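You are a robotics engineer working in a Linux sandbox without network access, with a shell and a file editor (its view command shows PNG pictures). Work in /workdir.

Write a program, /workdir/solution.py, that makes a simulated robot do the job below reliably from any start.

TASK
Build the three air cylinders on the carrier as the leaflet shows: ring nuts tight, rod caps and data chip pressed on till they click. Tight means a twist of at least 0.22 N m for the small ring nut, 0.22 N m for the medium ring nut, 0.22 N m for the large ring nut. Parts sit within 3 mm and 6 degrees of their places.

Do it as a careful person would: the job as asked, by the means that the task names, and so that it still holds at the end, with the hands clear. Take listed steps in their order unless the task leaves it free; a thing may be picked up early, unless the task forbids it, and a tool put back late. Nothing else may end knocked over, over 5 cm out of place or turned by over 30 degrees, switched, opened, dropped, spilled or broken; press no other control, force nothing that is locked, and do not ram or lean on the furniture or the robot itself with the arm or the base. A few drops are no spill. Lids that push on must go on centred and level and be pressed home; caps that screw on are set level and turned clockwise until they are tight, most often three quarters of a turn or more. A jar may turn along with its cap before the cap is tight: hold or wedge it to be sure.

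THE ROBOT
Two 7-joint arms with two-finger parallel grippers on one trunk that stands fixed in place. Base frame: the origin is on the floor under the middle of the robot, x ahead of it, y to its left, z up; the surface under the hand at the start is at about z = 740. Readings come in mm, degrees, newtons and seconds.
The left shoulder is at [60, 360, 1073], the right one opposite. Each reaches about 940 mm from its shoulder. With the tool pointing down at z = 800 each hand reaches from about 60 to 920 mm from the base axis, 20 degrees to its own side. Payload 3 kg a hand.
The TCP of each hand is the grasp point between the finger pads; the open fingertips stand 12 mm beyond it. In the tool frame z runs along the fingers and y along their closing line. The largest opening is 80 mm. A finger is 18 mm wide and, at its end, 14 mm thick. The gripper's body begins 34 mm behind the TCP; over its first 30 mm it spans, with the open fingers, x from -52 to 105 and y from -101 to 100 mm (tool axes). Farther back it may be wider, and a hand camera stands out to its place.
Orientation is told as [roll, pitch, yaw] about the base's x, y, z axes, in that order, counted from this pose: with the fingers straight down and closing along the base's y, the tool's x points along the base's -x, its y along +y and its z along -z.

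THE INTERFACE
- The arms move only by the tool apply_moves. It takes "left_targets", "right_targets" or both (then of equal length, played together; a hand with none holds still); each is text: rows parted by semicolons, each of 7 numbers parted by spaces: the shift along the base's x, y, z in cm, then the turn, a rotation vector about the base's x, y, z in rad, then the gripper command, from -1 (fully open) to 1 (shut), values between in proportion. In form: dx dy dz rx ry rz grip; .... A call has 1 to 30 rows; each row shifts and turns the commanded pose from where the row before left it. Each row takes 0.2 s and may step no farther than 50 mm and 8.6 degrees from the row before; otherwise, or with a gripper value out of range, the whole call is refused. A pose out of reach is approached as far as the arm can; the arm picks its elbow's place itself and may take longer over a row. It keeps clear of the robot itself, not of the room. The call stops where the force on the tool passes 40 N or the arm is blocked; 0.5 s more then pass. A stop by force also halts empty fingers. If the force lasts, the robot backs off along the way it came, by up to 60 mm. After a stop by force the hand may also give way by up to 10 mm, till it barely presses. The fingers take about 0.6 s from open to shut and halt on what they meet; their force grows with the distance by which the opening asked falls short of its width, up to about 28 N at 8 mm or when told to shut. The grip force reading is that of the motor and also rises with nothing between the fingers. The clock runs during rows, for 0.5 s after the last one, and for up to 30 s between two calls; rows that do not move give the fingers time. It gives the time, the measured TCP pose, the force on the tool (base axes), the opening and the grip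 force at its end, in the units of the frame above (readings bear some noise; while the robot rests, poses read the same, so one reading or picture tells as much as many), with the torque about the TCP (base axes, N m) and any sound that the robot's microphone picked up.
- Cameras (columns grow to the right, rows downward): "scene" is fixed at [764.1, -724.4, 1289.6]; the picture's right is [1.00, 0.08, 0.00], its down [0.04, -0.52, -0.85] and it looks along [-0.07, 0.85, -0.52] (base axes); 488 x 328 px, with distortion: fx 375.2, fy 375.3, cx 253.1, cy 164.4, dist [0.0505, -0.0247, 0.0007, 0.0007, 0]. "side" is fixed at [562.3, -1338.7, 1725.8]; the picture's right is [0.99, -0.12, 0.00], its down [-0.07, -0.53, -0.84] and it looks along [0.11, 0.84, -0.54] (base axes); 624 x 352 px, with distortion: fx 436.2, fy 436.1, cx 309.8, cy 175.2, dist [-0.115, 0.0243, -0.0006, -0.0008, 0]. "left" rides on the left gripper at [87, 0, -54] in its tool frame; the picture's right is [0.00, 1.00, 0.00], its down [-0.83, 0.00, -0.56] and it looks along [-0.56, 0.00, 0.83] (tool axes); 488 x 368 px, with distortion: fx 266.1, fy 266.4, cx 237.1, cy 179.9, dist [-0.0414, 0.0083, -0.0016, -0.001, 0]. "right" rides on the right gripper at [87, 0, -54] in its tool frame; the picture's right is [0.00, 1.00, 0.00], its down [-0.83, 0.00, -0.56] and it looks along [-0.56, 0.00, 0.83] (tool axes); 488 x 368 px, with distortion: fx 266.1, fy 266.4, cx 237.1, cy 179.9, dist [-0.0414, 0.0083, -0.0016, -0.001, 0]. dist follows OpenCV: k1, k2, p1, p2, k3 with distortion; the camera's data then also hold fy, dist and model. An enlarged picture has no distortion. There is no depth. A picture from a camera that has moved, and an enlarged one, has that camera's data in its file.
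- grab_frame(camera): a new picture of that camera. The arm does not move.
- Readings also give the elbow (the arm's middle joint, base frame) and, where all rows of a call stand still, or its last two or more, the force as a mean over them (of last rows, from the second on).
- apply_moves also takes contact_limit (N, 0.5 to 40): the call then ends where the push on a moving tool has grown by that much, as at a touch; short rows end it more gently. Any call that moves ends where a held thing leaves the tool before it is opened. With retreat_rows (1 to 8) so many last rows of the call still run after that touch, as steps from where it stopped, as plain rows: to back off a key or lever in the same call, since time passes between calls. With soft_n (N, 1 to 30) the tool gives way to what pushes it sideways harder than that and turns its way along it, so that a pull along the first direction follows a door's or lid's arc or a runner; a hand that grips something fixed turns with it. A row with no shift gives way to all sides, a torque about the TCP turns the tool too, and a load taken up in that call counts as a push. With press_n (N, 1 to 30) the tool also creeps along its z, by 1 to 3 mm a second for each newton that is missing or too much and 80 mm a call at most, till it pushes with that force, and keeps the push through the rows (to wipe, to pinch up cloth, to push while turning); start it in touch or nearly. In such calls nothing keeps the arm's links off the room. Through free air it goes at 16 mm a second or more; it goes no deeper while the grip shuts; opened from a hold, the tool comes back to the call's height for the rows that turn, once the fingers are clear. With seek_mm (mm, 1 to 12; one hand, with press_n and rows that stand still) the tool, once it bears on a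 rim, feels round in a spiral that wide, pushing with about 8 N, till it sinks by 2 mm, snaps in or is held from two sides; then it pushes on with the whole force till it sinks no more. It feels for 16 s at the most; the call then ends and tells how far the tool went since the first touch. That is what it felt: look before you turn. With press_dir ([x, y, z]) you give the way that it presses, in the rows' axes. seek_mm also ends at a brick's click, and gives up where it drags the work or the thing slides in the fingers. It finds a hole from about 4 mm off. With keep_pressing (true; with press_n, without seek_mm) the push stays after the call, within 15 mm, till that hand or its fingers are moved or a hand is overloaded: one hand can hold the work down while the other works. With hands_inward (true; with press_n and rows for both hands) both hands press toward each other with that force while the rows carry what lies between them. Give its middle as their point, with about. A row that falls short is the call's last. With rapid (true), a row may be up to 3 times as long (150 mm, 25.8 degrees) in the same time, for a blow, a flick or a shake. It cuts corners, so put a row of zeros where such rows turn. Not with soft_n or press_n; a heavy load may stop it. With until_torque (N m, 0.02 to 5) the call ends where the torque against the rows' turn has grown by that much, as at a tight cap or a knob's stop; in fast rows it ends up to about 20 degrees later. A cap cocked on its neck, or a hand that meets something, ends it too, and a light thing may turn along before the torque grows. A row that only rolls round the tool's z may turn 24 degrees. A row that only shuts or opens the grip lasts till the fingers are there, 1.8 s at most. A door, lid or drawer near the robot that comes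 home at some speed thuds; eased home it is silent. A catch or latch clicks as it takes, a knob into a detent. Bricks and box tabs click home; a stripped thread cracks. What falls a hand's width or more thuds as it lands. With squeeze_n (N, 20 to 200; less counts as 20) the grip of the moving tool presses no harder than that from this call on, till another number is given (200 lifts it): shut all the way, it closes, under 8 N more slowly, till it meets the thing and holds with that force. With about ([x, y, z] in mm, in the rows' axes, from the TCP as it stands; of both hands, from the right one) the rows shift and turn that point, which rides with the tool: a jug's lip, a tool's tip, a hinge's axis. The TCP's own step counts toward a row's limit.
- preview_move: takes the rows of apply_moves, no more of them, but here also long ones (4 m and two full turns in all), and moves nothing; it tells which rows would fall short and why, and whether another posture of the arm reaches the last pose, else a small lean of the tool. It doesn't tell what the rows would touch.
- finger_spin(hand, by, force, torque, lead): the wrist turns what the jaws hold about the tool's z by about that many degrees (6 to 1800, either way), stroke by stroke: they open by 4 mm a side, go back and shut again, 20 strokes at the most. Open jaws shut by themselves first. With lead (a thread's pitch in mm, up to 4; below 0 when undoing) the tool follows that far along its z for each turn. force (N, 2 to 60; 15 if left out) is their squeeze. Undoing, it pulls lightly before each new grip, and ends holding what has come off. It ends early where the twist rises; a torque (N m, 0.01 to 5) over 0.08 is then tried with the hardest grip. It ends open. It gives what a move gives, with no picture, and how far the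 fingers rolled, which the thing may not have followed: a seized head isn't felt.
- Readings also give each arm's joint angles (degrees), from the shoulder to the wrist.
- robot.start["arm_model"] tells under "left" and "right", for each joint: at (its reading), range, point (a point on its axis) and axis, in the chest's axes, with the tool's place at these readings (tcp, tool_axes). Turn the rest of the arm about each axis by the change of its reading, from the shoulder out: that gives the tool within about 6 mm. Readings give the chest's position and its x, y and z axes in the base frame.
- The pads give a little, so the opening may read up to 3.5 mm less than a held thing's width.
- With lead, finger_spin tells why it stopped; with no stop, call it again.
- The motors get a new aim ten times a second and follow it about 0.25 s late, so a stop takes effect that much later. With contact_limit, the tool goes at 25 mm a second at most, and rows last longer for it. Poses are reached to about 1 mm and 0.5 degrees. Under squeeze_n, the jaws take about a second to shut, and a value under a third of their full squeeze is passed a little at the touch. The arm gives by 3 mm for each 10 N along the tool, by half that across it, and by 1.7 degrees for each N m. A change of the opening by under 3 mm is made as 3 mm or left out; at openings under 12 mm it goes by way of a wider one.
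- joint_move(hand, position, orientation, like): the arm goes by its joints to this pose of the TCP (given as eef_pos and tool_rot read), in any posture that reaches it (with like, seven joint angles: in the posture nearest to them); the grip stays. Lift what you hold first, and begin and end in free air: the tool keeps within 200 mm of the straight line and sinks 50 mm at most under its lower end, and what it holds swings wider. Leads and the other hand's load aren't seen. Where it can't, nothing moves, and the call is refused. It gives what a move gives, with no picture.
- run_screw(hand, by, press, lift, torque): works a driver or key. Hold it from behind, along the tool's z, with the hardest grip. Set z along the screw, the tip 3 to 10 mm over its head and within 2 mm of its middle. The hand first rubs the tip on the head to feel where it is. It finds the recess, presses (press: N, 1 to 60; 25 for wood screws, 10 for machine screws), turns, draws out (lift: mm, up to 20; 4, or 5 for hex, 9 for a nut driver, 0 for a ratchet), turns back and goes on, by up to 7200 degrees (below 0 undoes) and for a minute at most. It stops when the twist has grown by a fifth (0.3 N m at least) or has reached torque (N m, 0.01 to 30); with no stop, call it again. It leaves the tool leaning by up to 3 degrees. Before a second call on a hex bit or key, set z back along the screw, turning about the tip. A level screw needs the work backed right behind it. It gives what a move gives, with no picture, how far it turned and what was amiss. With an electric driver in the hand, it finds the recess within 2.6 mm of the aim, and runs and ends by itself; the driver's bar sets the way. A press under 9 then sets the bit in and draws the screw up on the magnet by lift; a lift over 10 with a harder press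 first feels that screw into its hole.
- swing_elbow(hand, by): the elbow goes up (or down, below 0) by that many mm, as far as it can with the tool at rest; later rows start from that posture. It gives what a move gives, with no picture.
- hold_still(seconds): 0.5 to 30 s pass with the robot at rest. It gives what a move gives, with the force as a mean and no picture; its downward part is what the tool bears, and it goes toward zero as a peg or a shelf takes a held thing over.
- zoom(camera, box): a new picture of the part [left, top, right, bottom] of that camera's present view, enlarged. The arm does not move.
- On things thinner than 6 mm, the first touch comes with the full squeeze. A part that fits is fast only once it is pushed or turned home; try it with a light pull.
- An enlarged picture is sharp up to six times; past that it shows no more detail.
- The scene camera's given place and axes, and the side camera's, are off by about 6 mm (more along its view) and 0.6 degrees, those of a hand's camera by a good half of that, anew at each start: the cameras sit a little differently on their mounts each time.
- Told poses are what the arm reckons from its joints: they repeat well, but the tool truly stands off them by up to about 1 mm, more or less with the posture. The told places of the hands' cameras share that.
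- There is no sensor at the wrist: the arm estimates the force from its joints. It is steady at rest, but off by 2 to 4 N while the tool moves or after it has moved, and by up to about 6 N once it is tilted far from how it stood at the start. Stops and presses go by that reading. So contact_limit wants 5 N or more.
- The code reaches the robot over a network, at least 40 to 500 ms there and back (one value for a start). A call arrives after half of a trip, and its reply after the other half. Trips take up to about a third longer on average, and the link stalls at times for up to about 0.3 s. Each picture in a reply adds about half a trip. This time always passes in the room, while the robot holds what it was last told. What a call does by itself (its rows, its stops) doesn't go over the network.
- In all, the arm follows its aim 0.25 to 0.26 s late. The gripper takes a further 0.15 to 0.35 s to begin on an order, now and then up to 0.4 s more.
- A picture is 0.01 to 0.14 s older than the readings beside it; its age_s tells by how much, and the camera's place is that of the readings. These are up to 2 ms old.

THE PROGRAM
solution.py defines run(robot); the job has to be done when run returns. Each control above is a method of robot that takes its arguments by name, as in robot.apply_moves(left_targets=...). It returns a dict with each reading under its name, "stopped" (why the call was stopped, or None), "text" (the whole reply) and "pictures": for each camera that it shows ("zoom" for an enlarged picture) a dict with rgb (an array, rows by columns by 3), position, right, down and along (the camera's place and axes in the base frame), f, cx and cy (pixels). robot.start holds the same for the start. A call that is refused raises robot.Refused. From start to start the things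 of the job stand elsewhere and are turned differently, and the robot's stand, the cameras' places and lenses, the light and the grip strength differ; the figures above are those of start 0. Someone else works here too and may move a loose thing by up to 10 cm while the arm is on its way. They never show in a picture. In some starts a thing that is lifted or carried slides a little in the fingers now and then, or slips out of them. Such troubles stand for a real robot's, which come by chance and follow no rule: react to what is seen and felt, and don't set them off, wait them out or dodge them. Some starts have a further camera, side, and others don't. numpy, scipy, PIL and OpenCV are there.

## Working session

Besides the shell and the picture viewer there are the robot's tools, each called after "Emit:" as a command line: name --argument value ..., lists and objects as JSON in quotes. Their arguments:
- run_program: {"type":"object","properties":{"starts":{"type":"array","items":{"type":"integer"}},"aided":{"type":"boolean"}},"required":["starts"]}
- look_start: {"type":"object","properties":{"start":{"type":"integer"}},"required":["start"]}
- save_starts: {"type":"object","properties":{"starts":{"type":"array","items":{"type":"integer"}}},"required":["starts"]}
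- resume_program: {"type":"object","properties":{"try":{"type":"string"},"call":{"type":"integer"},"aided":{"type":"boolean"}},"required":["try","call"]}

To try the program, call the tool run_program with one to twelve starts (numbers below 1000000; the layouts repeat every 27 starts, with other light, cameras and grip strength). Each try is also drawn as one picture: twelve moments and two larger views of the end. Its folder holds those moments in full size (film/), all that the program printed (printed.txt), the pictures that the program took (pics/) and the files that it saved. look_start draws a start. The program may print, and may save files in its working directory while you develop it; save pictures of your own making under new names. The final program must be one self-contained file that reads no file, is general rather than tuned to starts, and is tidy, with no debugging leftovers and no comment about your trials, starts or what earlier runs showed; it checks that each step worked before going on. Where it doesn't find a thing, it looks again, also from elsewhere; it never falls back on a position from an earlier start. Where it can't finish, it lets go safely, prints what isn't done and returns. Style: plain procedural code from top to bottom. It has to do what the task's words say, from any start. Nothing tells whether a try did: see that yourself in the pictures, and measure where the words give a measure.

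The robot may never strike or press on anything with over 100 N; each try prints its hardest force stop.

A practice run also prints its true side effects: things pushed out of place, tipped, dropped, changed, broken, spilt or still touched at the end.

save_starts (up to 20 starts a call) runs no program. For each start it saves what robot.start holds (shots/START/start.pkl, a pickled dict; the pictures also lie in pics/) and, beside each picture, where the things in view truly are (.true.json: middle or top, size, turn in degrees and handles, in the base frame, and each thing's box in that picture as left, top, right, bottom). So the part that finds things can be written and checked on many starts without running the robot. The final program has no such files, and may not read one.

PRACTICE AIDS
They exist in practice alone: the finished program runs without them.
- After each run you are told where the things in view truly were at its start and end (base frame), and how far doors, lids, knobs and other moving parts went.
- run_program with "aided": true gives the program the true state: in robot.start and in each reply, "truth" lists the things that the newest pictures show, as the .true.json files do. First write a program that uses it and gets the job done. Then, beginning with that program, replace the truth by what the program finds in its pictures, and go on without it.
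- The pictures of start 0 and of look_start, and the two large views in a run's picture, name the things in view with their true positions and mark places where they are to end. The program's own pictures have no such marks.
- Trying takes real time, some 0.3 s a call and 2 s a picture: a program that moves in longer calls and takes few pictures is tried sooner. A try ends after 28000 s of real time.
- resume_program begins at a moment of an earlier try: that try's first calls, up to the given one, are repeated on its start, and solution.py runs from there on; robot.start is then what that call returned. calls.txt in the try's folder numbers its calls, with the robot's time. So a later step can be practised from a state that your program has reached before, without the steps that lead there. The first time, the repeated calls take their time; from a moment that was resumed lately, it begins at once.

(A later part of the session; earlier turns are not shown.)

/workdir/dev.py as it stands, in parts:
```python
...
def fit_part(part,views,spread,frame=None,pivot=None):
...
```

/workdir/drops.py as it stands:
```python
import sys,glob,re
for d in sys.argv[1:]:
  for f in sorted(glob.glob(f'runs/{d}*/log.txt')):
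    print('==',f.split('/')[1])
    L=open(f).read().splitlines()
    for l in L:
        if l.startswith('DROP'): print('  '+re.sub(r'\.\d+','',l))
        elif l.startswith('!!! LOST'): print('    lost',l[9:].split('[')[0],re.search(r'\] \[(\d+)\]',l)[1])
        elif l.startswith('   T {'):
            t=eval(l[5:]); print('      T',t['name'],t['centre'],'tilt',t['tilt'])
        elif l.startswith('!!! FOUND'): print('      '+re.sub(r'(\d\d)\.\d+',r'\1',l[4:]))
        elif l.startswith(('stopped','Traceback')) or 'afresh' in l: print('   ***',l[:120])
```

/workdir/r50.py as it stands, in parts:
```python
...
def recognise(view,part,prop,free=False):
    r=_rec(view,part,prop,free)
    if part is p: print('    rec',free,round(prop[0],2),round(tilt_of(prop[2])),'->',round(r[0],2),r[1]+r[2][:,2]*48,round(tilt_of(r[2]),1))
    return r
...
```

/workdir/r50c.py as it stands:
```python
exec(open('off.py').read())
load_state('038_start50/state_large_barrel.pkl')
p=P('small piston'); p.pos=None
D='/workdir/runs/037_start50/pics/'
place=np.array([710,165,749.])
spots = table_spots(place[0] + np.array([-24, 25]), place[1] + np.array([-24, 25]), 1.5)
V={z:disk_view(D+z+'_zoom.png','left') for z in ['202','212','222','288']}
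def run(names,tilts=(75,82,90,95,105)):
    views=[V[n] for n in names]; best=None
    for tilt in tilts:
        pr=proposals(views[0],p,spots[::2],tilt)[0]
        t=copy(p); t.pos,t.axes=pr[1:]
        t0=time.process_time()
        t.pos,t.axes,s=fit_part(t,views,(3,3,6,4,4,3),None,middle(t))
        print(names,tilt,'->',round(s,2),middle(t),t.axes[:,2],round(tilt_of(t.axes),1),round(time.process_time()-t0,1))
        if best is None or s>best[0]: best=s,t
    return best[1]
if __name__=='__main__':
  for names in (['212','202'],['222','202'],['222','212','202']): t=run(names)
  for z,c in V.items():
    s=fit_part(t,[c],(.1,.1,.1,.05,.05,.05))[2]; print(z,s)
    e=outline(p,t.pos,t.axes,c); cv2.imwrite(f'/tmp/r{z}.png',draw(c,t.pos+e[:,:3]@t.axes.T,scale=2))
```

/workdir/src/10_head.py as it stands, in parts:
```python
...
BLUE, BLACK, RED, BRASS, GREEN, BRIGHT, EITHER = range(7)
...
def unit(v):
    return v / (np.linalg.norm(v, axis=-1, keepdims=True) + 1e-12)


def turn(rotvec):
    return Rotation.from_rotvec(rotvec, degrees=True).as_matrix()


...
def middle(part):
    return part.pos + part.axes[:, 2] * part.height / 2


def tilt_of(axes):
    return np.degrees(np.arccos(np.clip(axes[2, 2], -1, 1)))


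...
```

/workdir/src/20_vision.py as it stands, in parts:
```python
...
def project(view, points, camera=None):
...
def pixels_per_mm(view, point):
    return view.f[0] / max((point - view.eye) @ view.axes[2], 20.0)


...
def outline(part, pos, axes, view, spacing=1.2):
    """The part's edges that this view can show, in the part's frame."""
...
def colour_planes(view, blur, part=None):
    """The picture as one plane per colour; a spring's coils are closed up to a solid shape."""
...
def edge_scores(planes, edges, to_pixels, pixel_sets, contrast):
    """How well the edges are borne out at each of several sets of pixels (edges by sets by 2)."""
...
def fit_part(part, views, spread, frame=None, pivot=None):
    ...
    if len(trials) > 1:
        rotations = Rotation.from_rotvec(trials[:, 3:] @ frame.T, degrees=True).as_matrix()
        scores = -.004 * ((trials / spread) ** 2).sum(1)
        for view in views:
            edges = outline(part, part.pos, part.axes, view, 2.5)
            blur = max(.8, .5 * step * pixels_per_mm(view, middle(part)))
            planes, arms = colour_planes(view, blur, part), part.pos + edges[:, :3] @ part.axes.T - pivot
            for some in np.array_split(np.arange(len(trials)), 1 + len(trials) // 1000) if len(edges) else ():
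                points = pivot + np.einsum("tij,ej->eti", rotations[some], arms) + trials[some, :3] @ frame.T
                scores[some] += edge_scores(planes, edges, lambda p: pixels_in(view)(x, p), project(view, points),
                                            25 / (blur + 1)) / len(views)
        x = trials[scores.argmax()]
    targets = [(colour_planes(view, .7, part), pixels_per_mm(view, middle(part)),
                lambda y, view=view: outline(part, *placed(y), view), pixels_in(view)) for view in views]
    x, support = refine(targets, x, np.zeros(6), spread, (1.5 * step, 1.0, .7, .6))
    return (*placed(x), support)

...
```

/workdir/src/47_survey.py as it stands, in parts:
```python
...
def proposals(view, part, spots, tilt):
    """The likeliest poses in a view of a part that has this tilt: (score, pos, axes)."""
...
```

View /tmp/m.png

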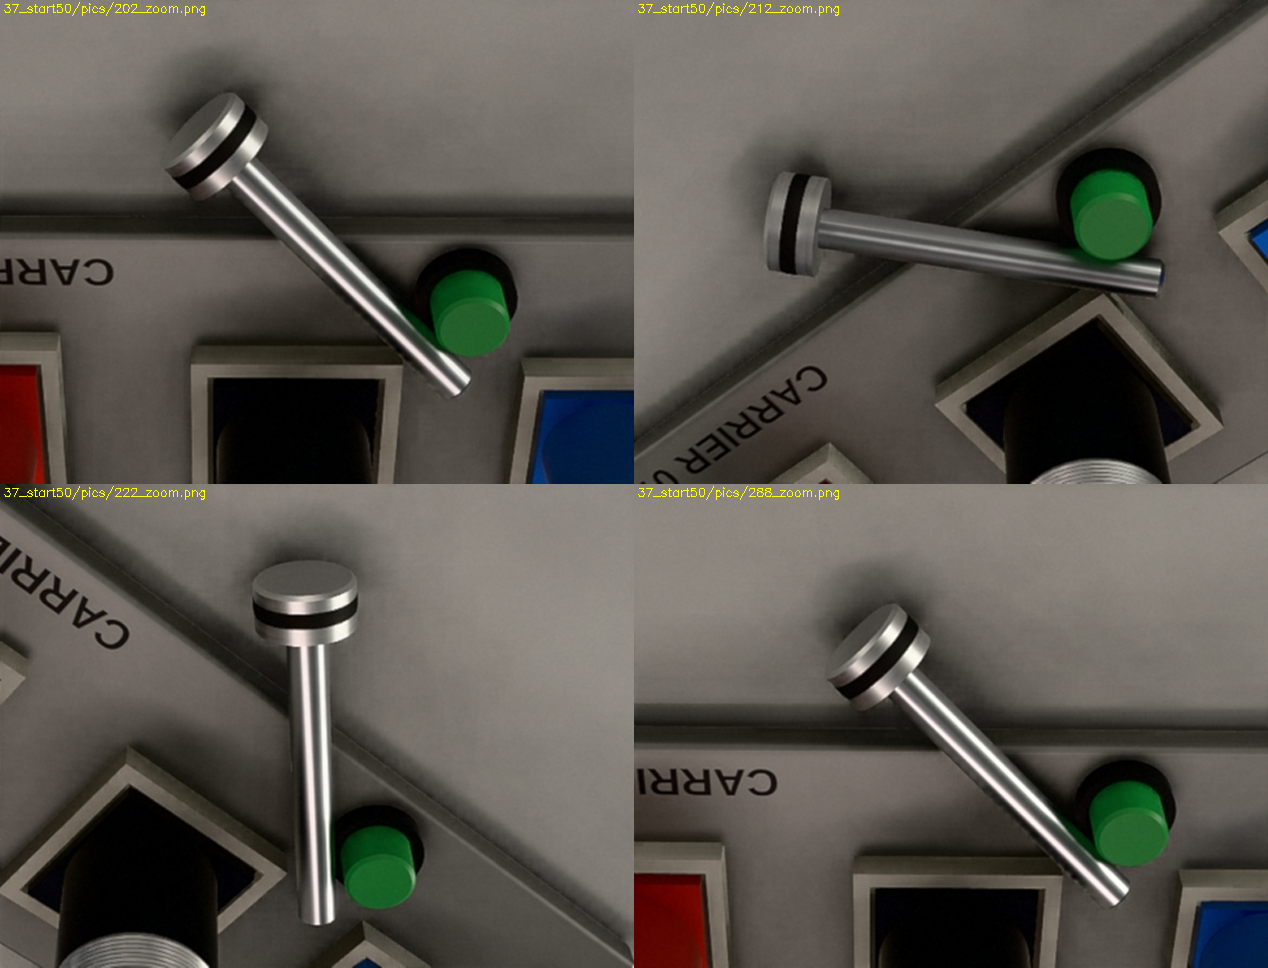

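```bash
cd /workdir && cat > r50e.py <<'EOF'
exec(open('r50c.py').read().split('def run')[0])
TRUE=np.array([709.1,168.3,758.3])
for col in (EITHER,BLACK):
  p.sides=[(p.sides[0][0],14,94,col)]
  for n,v in V.items():
    out=[]
    for tilt in (60,75,83,90,95,105,125):
        pr=proposals(v,p,spots[::2],tilt)[0]
        s,pos,axes,_=recognise(v,p,pr,True)
        out.append(f'{tilt}:{pr[0]:.2f}>{s:.2f} e{np.linalg.norm(pos+48*axes[:,2]-TRUE):.1f} t{tilt_of(axes):.0f}')
    print(col,n,' | '.join(out))
EOF
time python3 r50e.py; grep -l . runs/*/log.txt | while read f; do grep -H "T {'name': '[a-z]* piston" $f | grep -v "'tilt': 0," | cut -c1-170; done
```

```text
6 202 60:0.52>0.46 e7.6 t60 | 75:0.60>0.45 e8.3 t80 | 83:0.64>0.47 e10.7 t82 | 90:0.63>0.47 e12.1 t93 | 95:0.61>0.52 e5.5 t94 | 105:0.67>0.36 e14.0 t109 | 125:0.56>0.47 e42.3 t125
6 212 60:0.54>0.54 e12.8 t63 | 75:0.53>0.57 e7.6 t76 | 83:0.58>0.74 e4.7 t83 | 90:0.65>0.49 e18.4 t90 | 95:0.59>0.48 e24.2 t90 | 105:0.55>0.63 e7.8 t104 | 125:0.51>0.51 e18.8 t121
6 222 60:0.52>0.36 e23.4 t56 | 75:0.53>0.44 e3.0 t80 | 83:0.59>0.71 e19.1 t83 | 90:0.57>0.60 e19.2 t90 | 95:0.57>0.60 e19.5 t99 | 105:0.59>0.57 e16.6 t104 | 125:0.50>0.33 e34.7 t129
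6 288 60:0.51>0.31 e22.7 t67 | 75:0.58>0.51 e9.5 t79 | 83:0.60>0.48 e8.9 t82 | 90:0.64>0.50 e11.2 t92 | 95:0.59>0.51 e17.7 t93 | 105:0.67>0.46 e13.0 t108 | 125:0.56>0.35 e25.3 t120
1 202 60:0.46>0.47 e10.7 t61 | 75:0.42>0.24 e26.4 t71 | 83:0.44>0.50 e12.1 t83 | 90:0.52>0.51 e8.3 t91 | 95:0.47>0.50 e8.8 t99 | 105:0.45>0.43 e13.4 t105 | 125:0.46>0.41 e37.4 t126
1 212 60:0.42>0.43 e24.9 t60 | 75:0.41>0.31 e7.1 t76 | 83:0.42>0.42 e8.8 t88 | 90:0.51>0.51 e9.4 t91 | 95:0.47>0.47 e11.1 t93 | 105:0.44>0.37 e15.2 t105 | 125:0.42>0.41 e18.5 t127
1 222 60:0.46>0.33 e25.1 t62 | 75:0.45>0.35 e8.9 t75 | 83:0.42>0.37 e10.5 t79 | 90:0.43>0.36 e12.2 t89 | 95:0.43>0.33 e17.8 t96 | 105:0.44>0.38 e7.3 t106 | 125:0.38>0.38 e22.8 t132
1 288 60:0.45>0.51 e25.3 t53 | 75:0.41>0.50 e11.0 t73 | 83:0.43>0.49 e12.0 t83 | 90:0.45>0.51 e4.9 t90 | 95:0.47>0.52 e12.5 t99 | 105:0.44>0.44 e12.9 t106 | 125:0.42>0.42 e16.7 t128
runs/018_start14/log.txt:   T {'name': 'small piston', 'centre': [682.0, -60.0, 749.0], 'size': [24.0, 24.0, 96.0], 'yaw': -66.0, 'tilt': 95, 'foot_top_z': [731.0, 767.0]
runs/023_start14/log.txt:   T {'name': 'small piston', 'centre': [682.0, -60.0, 749.0], 'size': [24.0, 24.0, 96.0], 'yaw': -66.0, 'tilt': 95, 'foot_top_z': [731.0, 767.0]
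runs/025_start8/log.txt:   T {'name': 'medium piston', 'centre': [631.0, 396.0, 751.0], 'size': [31.0, 31.0, 96.0], 'yaw': 92.0, 'tilt': 97, 'foot_top_z': [727.0, 776.0]}
runs/027_start3/log.txt:   T {'name': 'small piston', 'centre': [627.0, -52.0, 749.0], 'size': [24.0, 24.0, 96.0], 'yaw': -132.0, 'tilt': 95, 'foot_top_z': [728.0, 770.0]
runs/028_start19/log.txt:   T {'name': 'small piston', 'centre': [834.0, 241.0, 762.0], 'size': [24.0, 24.0, 96.0], 'yaw': -106.0, 'tilt': 107, 'foot_top_z': [732.0, 793.
runs/028_start22/log.txt:   T {'name': 'small piston', 'centre': [574.0, 66.0, 751.0], 'size': [24.0, 24.0, 96.0], 'yaw': -75.0, 'tilt': 92, 'foot_top_z': [733.0, 768.0]}
runs/031_start18/log.txt:   T {'name': 'small piston', 'centre': [726.0, 108.0, 761.0], 'size': [24.0, 24.0, 96.0], 'yaw': 148.0, 'tilt': 95, 'foot_top_z': [743.0, 779.0]
runs/031_start18/log.txt:   T {'name': 'small piston', 'centre': [726.0, 108.0, 761.0], 'size': [24.0, 24.0, 96.0], 'yaw': 148.0, 'tilt': 95, 'foot_top_z': [743.0, 779.0]
runs/031_start18/log.txt:   T {'name': 'small piston', 'centre': [726.0, 108.0, 761.0], 'size': [24.0, 24.0, 96.0], 'yaw': 148.0, 'tilt': 95, 'foot_top_z': [743.0, 779.0]
runs/031_start18/log.txt:   T {'name': 'small piston', 'centre': [726.0, 108.0, 761.0], 'size': [24.0, 24.0, 96.0], 'yaw': 148.0, 'tilt': 95, 'foot_top_z': [743.0, 779.0]
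runs/031_start20/log.txt:   T {'name': 'small piston', 'centre': [569.0, -25.0, 749.0], 'size': [24.0, 24.0, 96.0], 'yaw': -55.0, 'tilt': 95, 'foot_top_z': [728.0, 770.0]
runs/031_start23/log.txt:   T {'name': 'small piston', 'centre': [631.0, 63.0, 788.0], 'size': [24.0, 24.0, 96.0], 'yaw': -74.0, 'tilt': 1, 'foot_top_z': [740.0, 836.0]}
runs/031_start25/log.txt:   T {'name': 'small piston', 'centre': [646.0, 138.0, 788.0], 'size': [24.0, 24.0, 96.0], 'yaw': -66.0, 'tilt': 1, 'foot_top_z': [740.0, 837.0]}
runs/031_start25/log.txt:   T {'name': 'small piston', 'centre': [603.0, 161.0, 752.0], 'size': [24.0, 24.0, 96.0], 'yaw': -55.0, 'tilt': 90, 'foot_top_z': [740.0, 765.0]
runs/031_start3/log.txt:   T {'name': 'medium piston', 'centre': [666.0, 298.0, 751.0], 'size': [31.0, 31.0, 96.0], 'yaw': -11.0, 'tilt': 97, 'foot_top_z': [724.0, 779.0]
runs/031_start3/log.txt:   T {'name': 'medium piston', 'centre': [666.0, 298.0, 751.0], 'size': [31.0, 31.0, 96.0], 'yaw': -11.0, 'tilt': 97, 'foot_top_z': [724.0, 779.0]
runs/031_start3/log.txt:   T {'name': 'medium piston', 'centre': [666.0, 298.0, 751.0], 'size': [31.0, 31.0, 96.0], 'yaw': -11.0, 'tilt': 97, 'foot_top_z': [724.0, 779.0]
runs/035_start18/log.txt:   T {'name': 'small piston', 'centre': [726.0, 108.0, 761.0], 'size': [24.0, 24.0, 96.0], 'yaw': 148.0, 'tilt': 95, 'foot_top_z': [743.0, 779.0]
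runs/039_start50/log.txt:   T {'name': 'small piston', 'centre': [601.0, 134.0, 749.0], 'size': [24.0, 24.0, 96.0], 'yaw': -35.0, 'tilt': 95, 'foot_top_z': [728.0, 770.0]
real	0m34.777s
user	0m34.389s
sys	0m0.501s
```

```bash
cd /workdir && cat > r50f.py <<'EOF'
exec(open('r50c.py').read().split('def run')[0])
TRUE=np.array([709.1,168.3,758.3])
def trial_scores(part,views,trials,step):
    pivot=middle(part); rotations=Rotation.from_rotvec(trials[:,3:],degrees=True).as_matrix(); scores=np.zeros(len(trials))
    for view in views:
        edges=outline(part,part.pos,part.axes,view,2.5)
        blur=max(.8,.5*step*pixels_per_mm(view,pivot))
        planes,arms=colour_planes(view,blur,part),part.pos+edges[:,:3]@part.axes.T-pivot
        points=pivot+np.einsum("tij,ej->eti",rotations,arms)+trials[:,:3]
        scores+=edge_scores(planes,edges,lambda q:project(view,part.pos+q@part.axes.T),project(view,points),25/(blur+1))/len(views)
    return scores
def anneal(part,views,N=1500,K=30,steps=(1.5,1.2,1,.8,.6,.6,.6)):
    t=copy(part); rng=np.random.default_rng(0); sight=unit(middle(t)-views[0].eye); a=np.cross(sight,t.axes[:,2])
    cov=np.zeros((6,6)); cov[:3,:3]=1.5**2*np.eye(3)+10**2*np.outer(sight,sight); cov[3:,3:]=2.5**2*np.eye(3)+7**2*np.outer(a,a)
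    for step in steps:
        trials=rng.multivariate_normal(np.zeros(6),cov,N); s=trial_scores(t,views,trials,step)
        el=trials[np.argsort(-s)[:K]]; x=el[:4].mean(0) if step==steps[-1] else el.mean(0)
        cov=np.cov(el.T)*1.3+.02*np.eye(6)
        m=middle(t); R=turn(x[3:]); t.pos=m+R@(t.pos-m)+x[:3]; t.axes=R@t.axes
    return t,s.max()
if __name__=='__main__':
 for names in (['202'],['212'],['222'],['288'],['202','212'],['202','222'],['202','212','222']):
    views=[V[n] for n in names]; out=[]; t0=time.process_time()
    for tilt in (60,75,90,105,125):
        pr=proposals(views[0],p,spots[::2],tilt)[0]
        t=copy(p); t.pos,t.axes=pr[1:]
        t,sc=anneal(t,views)
        pos,axes,s=fit_part(t,views,(.3,.3,.3,.3,.3,.3),None,middle(t))
        out.append(f'{tilt}:{sc:.2f}>{s:.2f} e{np.linalg.norm(pos+48*axes[:,2]-TRUE):.1f} t{tilt_of(axes):.0f}')
    print(names,' | '.join(out),round(time.process_time()-t0,1))
EOF
time python3 r50f.py
```

```text
['202'] 60:0.40>0.48 e13.4 t58 | 75:0.48>0.49 e12.5 t81 | 90:0.59>0.53 e62.7 t80 | 105:0.54>0.44 e66.4 t101 | 125:0.41>0.44 e45.0 t124 2.5
['212'] 60:0.40>0.61 e5.0 t77 | 75:0.39>0.61 e10.6 t80 | 90:0.45>0.73 e2.9 t83 | 105:0.44>0.61 e10.0 t88 | 125:0.41>0.50 e36.4 t118 2.6
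['222'] 60:0.41>0.39 e67.6 t69 | 75:0.45>0.37 e31.8 t61 | 90:0.52>0.57 e49.9 t76 | 105:0.48>0.48 e40.7 t104 | 125:0.43>0.31 e40.8 t127 2.5
['288'] 60:0.43>0.48 e75.8 t55 | 75:0.49>0.49 e13.6 t81 | 90:0.58>0.48 e74.7 t88 | 105:0.60>0.46 e26.7 t105 | 125:0.46>0.40 e52.7 t129 2.5
['202', '212'] 60:0.37>0.46 e9.5 t74 | 75:0.45>0.74 e0.2 t84 | 90:0.45>0.74 e0.2 t84 | 105:0.42>0.53 e5.0 t90 | 125:0.31>0.36 e27.9 t125 3.6
['202', '222'] 60:0.48>0.65 e0.1 t84 | 75:0.48>0.63 e0.2 t83 | 90:0.48>0.50 e3.6 t88 | 105:0.44>0.42 e7.8 t94 | 125:0.34>0.36 e37.4 t110 3.5
['202', '212', '222'] 60:0.47>0.67 e0.1 t84 | 75:0.48>0.67 e0.2 t84 | 90:0.47>0.67 e0.2 t84 | 105:0.43>0.50 e5.6 t91 | 125:0.31>0.34 e36.3 t106 4.4
real	0m21.633s
user	0m20.471s
sys	0m1.732s
```

```bash
cd /workdir && cp -r src bak/src_v4b && sed -n 195,215p runs/037_start50/calls.txt | cut -c1-150; ls runs/037_start50/pics | sed -n 1,400p | tr '\n' ' ' | cut -c1-600; echo; python3 drops.py 028 031 036 038 | grep -v DROP | head -220 | cut -c1-110 | paste - - - | cut -c1-230 | head -90
```

```text
195 381.6 s zoom
196 386.2 s zoom
197 390.4 s zoom
198 395.9 s zoom
199 402.3 s apply_moves
200 402.6 s grab_frame
201 407.2 s zoom
202 412.2 s zoom
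203 417.1 s zoom
204 420.8 s zoom
205 425.4 s zoom
206 430.5 s zoom
207 437.6 s apply_moves
208 441.0 s apply_moves
209 441.2 s grab_frame
210 445.0 s zoom
211 449.6 s zoom
212 454.4 s zoom
213 458.9 s zoom
214 463.5 s zoom
215 468.1 s zoom
000_left.json 000_left.png 000_right.json 000_right.png 000_scene.json 000_scene.png 000_side.json 000_side.png 001_left.json 001_left.png 005_zoom.json 005_zoom.png 006_zoom.json 006_zoom.png 008_zoom.json 008_zoom.png 011_zoom.json 011_zoom.png 015_zoom.json 015_zoom.png 016_zoom.json 016_zoom.png 017_zoom.json 017_zoom.png 020_zoom.json 020_zoom.png 021_zoom.json 021_zoom.png 024_zoom.json 024_zoom.png 025_zoom.json 025_zoom.png 026_right.json 026_right.png 029_left.json 029_left.png 030_right.json 030_right.png 031_zoom.json 031_zoom.png 032_zoom.json 032_zoom.png 034_zoom.json 034_zoom.pn

== 028_start15	   *** stopped: neither hand can get at the large ring nut	== 028_start16
   *** the medium barrel does not go in; taking it afresh	    lost large guide bush  380	      T large guide bush [754.0, 380.0, 751.0] tilt 0
      FOUND large guide bush [753 380 750] [-0. -0.  1.]	== 028_start17	    lost medium barrel  119
      T medium barrel [612.0, 210.0, 771.0] tilt 0	      FOUND medium barrel [611 211 770] [-0. -0.  1.]	== 028_start18
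    lost large barrel  125	      T large barrel [666.0, 8.0, 771.0] tilt 0	      FOUND large barrel [667   8.31 771] [-0.  0.  1.]
   *** stopped: neither hand can get at the medium ring nut	== 028_start19	    lost small ring nut  386
      T small barrel [808.0, 242.0, 771.0] tilt 107	      T small piston [834.0, 241.0, 762.0] tilt 107	      T small spring [815.0, 241.0, 766.0] tilt 107
      T small guide bush [842.0, 241.0, 760.0] tilt 107	      T small ring nut [837.0, 241.0, 762.0] tilt 107	   *** stopped: the small ring nut is nowhere to be seen
== 028_start2	== 028_start20	   *** stopped: neither hand can get at the medium ring nut
== 028_start21	    lost large guide bush  330	      T large guide bush [780.0, 305.0, 757.0] tilt 23
   *** stopped: the large guide bush is nowhere to be seen	== 028_start22	    lost small piston  157
      T small piston [574.0, 66.0, 751.0] tilt 92	      FOUND small piston [573  65 749] [-0.97 -0.24 -0.09]	== 028_start23
    lost small ring nut  345	      T small ring nut [690.0, -74.0, 748.0] tilt 0	      FOUND small ring nut [689 -73 747 ] [ 0. -0.  1.]
   *** stopped: neither hand can get at the large ring nut	== 028_start3	    lost medium barrel  114
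      T medium barrel [610.0, 80.0, 771.0] tilt 0	      FOUND medium barrel [610  80 770] [-0.  0.  1.]	   *** stopped: neither hand can get at the large ring nut
== 028_start4	== 031_start15	    lost small barrel  80
      T small barrel [801.0, 286.0, 783.0] tilt 0	   *** stopped: FAIL small barrel the small barrel is nowhere to be seen	    lost large barrel  230
      T large barrel [677.0, 52.0, 777.0] tilt 16	   *** stopped: FAIL large barrel the large barrel is nowhere to be seen	    lost medium ring nut  390
      T large barrel [677.0, 52.0, 777.0] tilt 16	      T medium ring nut [603.0, 400.0, 748.0] tilt 0	      FOUND medium ring nut [602 400 747] [-0.  0.  1.]
    lost medium rod cap  437	      T large barrel [677.0, 52.0, 776.0] tilt 16	      T medium rod cap [750.0, -129.0, 748.0] tilt 180
      FOUND medium rod cap [ 752 -129  748] [0. 0. 1.]	   *** the medium rod cap does not go in; taking it afresh	   *** the medium rod cap does not go in; taking it afresh
    lost medium rod cap  556	      T large barrel [677.0, 52.0, 776.0] tilt 16	      T medium rod cap [629.0, 166.0, 748.0] tilt 180
   *** stopped: FAIL medium rod cap the large barrel is nowhere to be seen	== 031_start18	    lost data chip  59
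      FOUND data chip [598 192 748] [0. 0. 1.]	    lost large barrel  145	      T large barrel [637.0, 26.0, 771.0] tilt 0
      FOUND large barrel [637  26 770] [-0. -0.  1.]	    lost small piston  179	      T small piston [726.0, 108.0, 761.0] tilt 95
   *** stopped: FAIL small piston the small piston is nowhere to be seen	    lost medium piston  289	      T small piston [726.0, 108.0, 761.0] tilt 95
      T medium piston [592.0, 230.0, 788.0] tilt 0	   *** stopped: FAIL medium piston the small piston is nowhere to be seen	    lost large ring nut  447
      T small piston [726.0, 108.0, 761.0] tilt 95	      FOUND large ring nut [ 661 -174   747] [0. 0. 1.]	    lost large ring nut  464
      T small piston [726.0, 108.0, 761.0] tilt 95	      FOUND large ring nut [ 660 -174  747] [ 0. -0.  1.]	== 031_start20
    lost data chip  61	      FOUND data chip [654 211.   749 ] [0. 0. 1.]	    lost small barrel  100
      T small barrel [721.0, 329.0, 771.0] tilt 0	      FOUND small barrel [722 329 771 ] [-0. -0.  1.]	    lost medium barrel  138
      T medium barrel [703.0, -4.0, 768.0] tilt 74	   *** stopped: FAIL medium barrel the medium barrel is nowhere to be seen	    lost large barrel  244
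      T medium barrel [703.0, -3.0, 769.0] tilt 73	      T large barrel [802.0, -58.0, 764.0] tilt 91	   *** stopped: FAIL large barrel the medium barrel is nowhere to be seen
    lost small piston  355	      T small piston [569.0, -25.0, 749.0] tilt 95	      T medium barrel [703.0, -3.0, 769.0] tilt 73
      T large barrel [802.0, -58.0, 764.0] tilt 91	   *** stopped: FAIL small piston the medium barrel is nowhere to be seen	== 031_start23
    lost data chip  62	      FOUND data chip [598  116 748] [ 0. -0.  1.]	    lost small barrel  106
      T small barrel [714.0, 330.0, 771.0] tilt 0	      FOUND small barrel [713 329 770] [-0. -0.  1.]	    lost medium barrel  141
      T medium barrel [872.0, 20.0, 761.0] tilt 91	      FOUND medium barrel [871   21 760] [-0.86 -0.51 -0.02]	   *** stopped: FAIL medium barrel neither hand can get at the medium barrel
    lost small piston  183	      T small piston [631.0, 63.0, 788.0] tilt 1	      T medium barrel [872.0, 21.0, 760.0] tilt 91
      FOUND small piston [631  63 787] [-0. -0.  1.]	    lost large piston  215	      T medium barrel [872.0, 21.0, 760.0] tilt 91
      T large piston [652.0, 307.0, 788.0] tilt 0	      FOUND large piston [651 306 787] [-0. -0.  1.]	    lost large spring  266
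      T medium barrel [872.0, 21.0, 760.0] tilt 91	      T large spring [627.0, -76.0, 757.0] tilt 0	      FOUND large spring [626 -75 756] [-0. -0.  1.]
    lost small guide bush  305	      T small guide bush [636.0, 423.0, 751.0] tilt 0	      T medium barrel [872.0, 21.0, 760.0] tilt 91
      FOUND small guide bush [635 422 750] [-0. -0.  1.]	    lost small ring nut  376	      T medium barrel [872.0, 21.0, 760.0] tilt 91
      T small ring nut [704.0, -152.0, 748.0] tilt 0	      FOUND small ring nut [ 704  -151  747] [-0. -0.  1.]	    lost small ring nut  396
      T medium barrel [872.0, 21.0, 760.0] tilt 91	      T small ring nut [658.0, -164.0, 748.0] tilt 0	      FOUND small ring nut [ 658  -164  747] [ 0. -0.  1.]
    lost large ring nut  449	      T medium barrel [872.0, 21.0, 760.0] tilt 91	      FOUND large ring nut [ 718 -216  747] [ 0. -0.  1.]
    lost large rod cap  529	      T medium barrel [872.0, 21.0, 760.0] tilt 91	      FOUND large rod cap [759 517 748] [-0. -0.  1.]
== 031_start24	    lost data chip  57	      FOUND data chip [618 128 748] [0. 0. 1.]
    lost data chip  66	      FOUND data chip [620 226 748] [0. 0. 1.]	    lost small barrel  99
      T small barrel [826.0, 327.0, 771.0] tilt 0	      FOUND small barrel [826 328 771] [-0. -0.  1.]	    lost medium piston  200
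      T medium piston [679.0, 236.0, 788.0] tilt 0	      FOUND medium piston [679 236 788] [-0.  0.  1.]	    lost large spring  284
      T large spring [569.0, -149.0, 757.0] tilt 0	      FOUND large spring [ 568 -148  756] [-0.  0.  1.]	    lost small guide bush  320
      T small guide bush [643.0, 348.0, 751.0] tilt 0	      FOUND small guide bush [643 348 751] [-0. -0.  1.]	    lost medium guide bush  352
      T medium guide bush [623.0, 403.0, 751.0] tilt 0	      FOUND medium guide bush [622 404 751] [-0. -0.  1.]	    lost medium guide bush  368
      T medium guide bush [609.0, 360.0, 751.0] tilt 0	      FOUND medium guide bush [609 360 751] [-0. -0.  1.]	    lost medium guide bush  383
      T medium guide bush [625.0, 262.0, 751.0] tilt 0	      FOUND medium guide bush [626 263 751] [-0. -0.  1.]	    lost large guide bush  416
      T large guide bush [769.0, 404.0, 751.0] tilt 0	      FOUND large guide bush [768 404 751] [-0.  0.  1.]	   *** the large ring nut sits askew in the fingers; taking it afresh
    lost large ring nut  565	      FOUND large ring nut [655  58 748] [ 0. -0.  1.]	    lost small rod cap  606
      T small rod cap [685.0, 117.0, 749.0] tilt 90	      FOUND small rod cap [684 116 749] [-0.99 -0.16  0.  ]	    lost small rod cap  715
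      T small rod cap [630.0, 112.0, 748.0] tilt 180	      FOUND small rod cap [630 112 748] [ 0. -0.  1.]	   *** the small rod cap does not go in; taking it afresh
   *** the small rod cap does not go in; taking it afresh	   *** the small rod cap does not go in; taking it afresh	   *** the small rod cap does not go in; taking it afresh
   *** the small rod cap does not go in; taking it afresh	   *** stopped: FAIL small rod cap the small rod cap could not be fitted	    lost medium rod cap  938
      T small rod cap [581.0, 268.0, 748.0] tilt 180	      T medium rod cap [751.0, -104.0, 748.0] tilt 0	      FOUND medium rod cap [ 750 -104  748] [-0.  0.  1.]
== 031_start25	    lost small piston  150	      T small piston [646.0, 138.0, 788.0] tilt 1
      FOUND small piston [645 137.   788] [-0. -0.  1.]	    lost small piston  165	      T small piston [603.0, 161.0, 752.0] tilt 90
      FOUND small piston [602 160  749] [-0.81 -0.58 -0.09]	    lost medium piston  216	      T medium piston [650.0, 258.0, 788.0] tilt 0
      FOUND medium piston [650 257 788] [-0.  0.  1.]	    lost medium spring  295	      T medium spring [631.0, -78.0, 757.0] tilt 0
      FOUND medium spring [631 -78 756] [-0. -0.  1.]	    lost large spring  331	      T large spring [682.0, -22.0, 752.0] tilt 90
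      FOUND large spring [682 -22 752] [-0.82 -0.57 -0.  ]	    lost large spring  353	      T large spring [689.0, -60.0, 757.0] tilt 180
      FOUND large spring [689 -59 756] [ 0. -0.  1.]	    lost small guide bush  387	      T small guide bush [696.0, 334.0, 751.0] tilt 0
      T large spring [765.0, 69.0, 791.0] tilt 180	      FOUND small guide bush [696 333 751] [-0. -0.  1.]	    lost medium guide bush  421
      T medium guide bush [685.0, 223.0, 751.0] tilt 0	      T large spring [765.0, 69.0, 791.0] tilt 180	      FOUND medium guide bush [685 223 751] [-0. -0.  1.]
    lost small ring nut  477		
```

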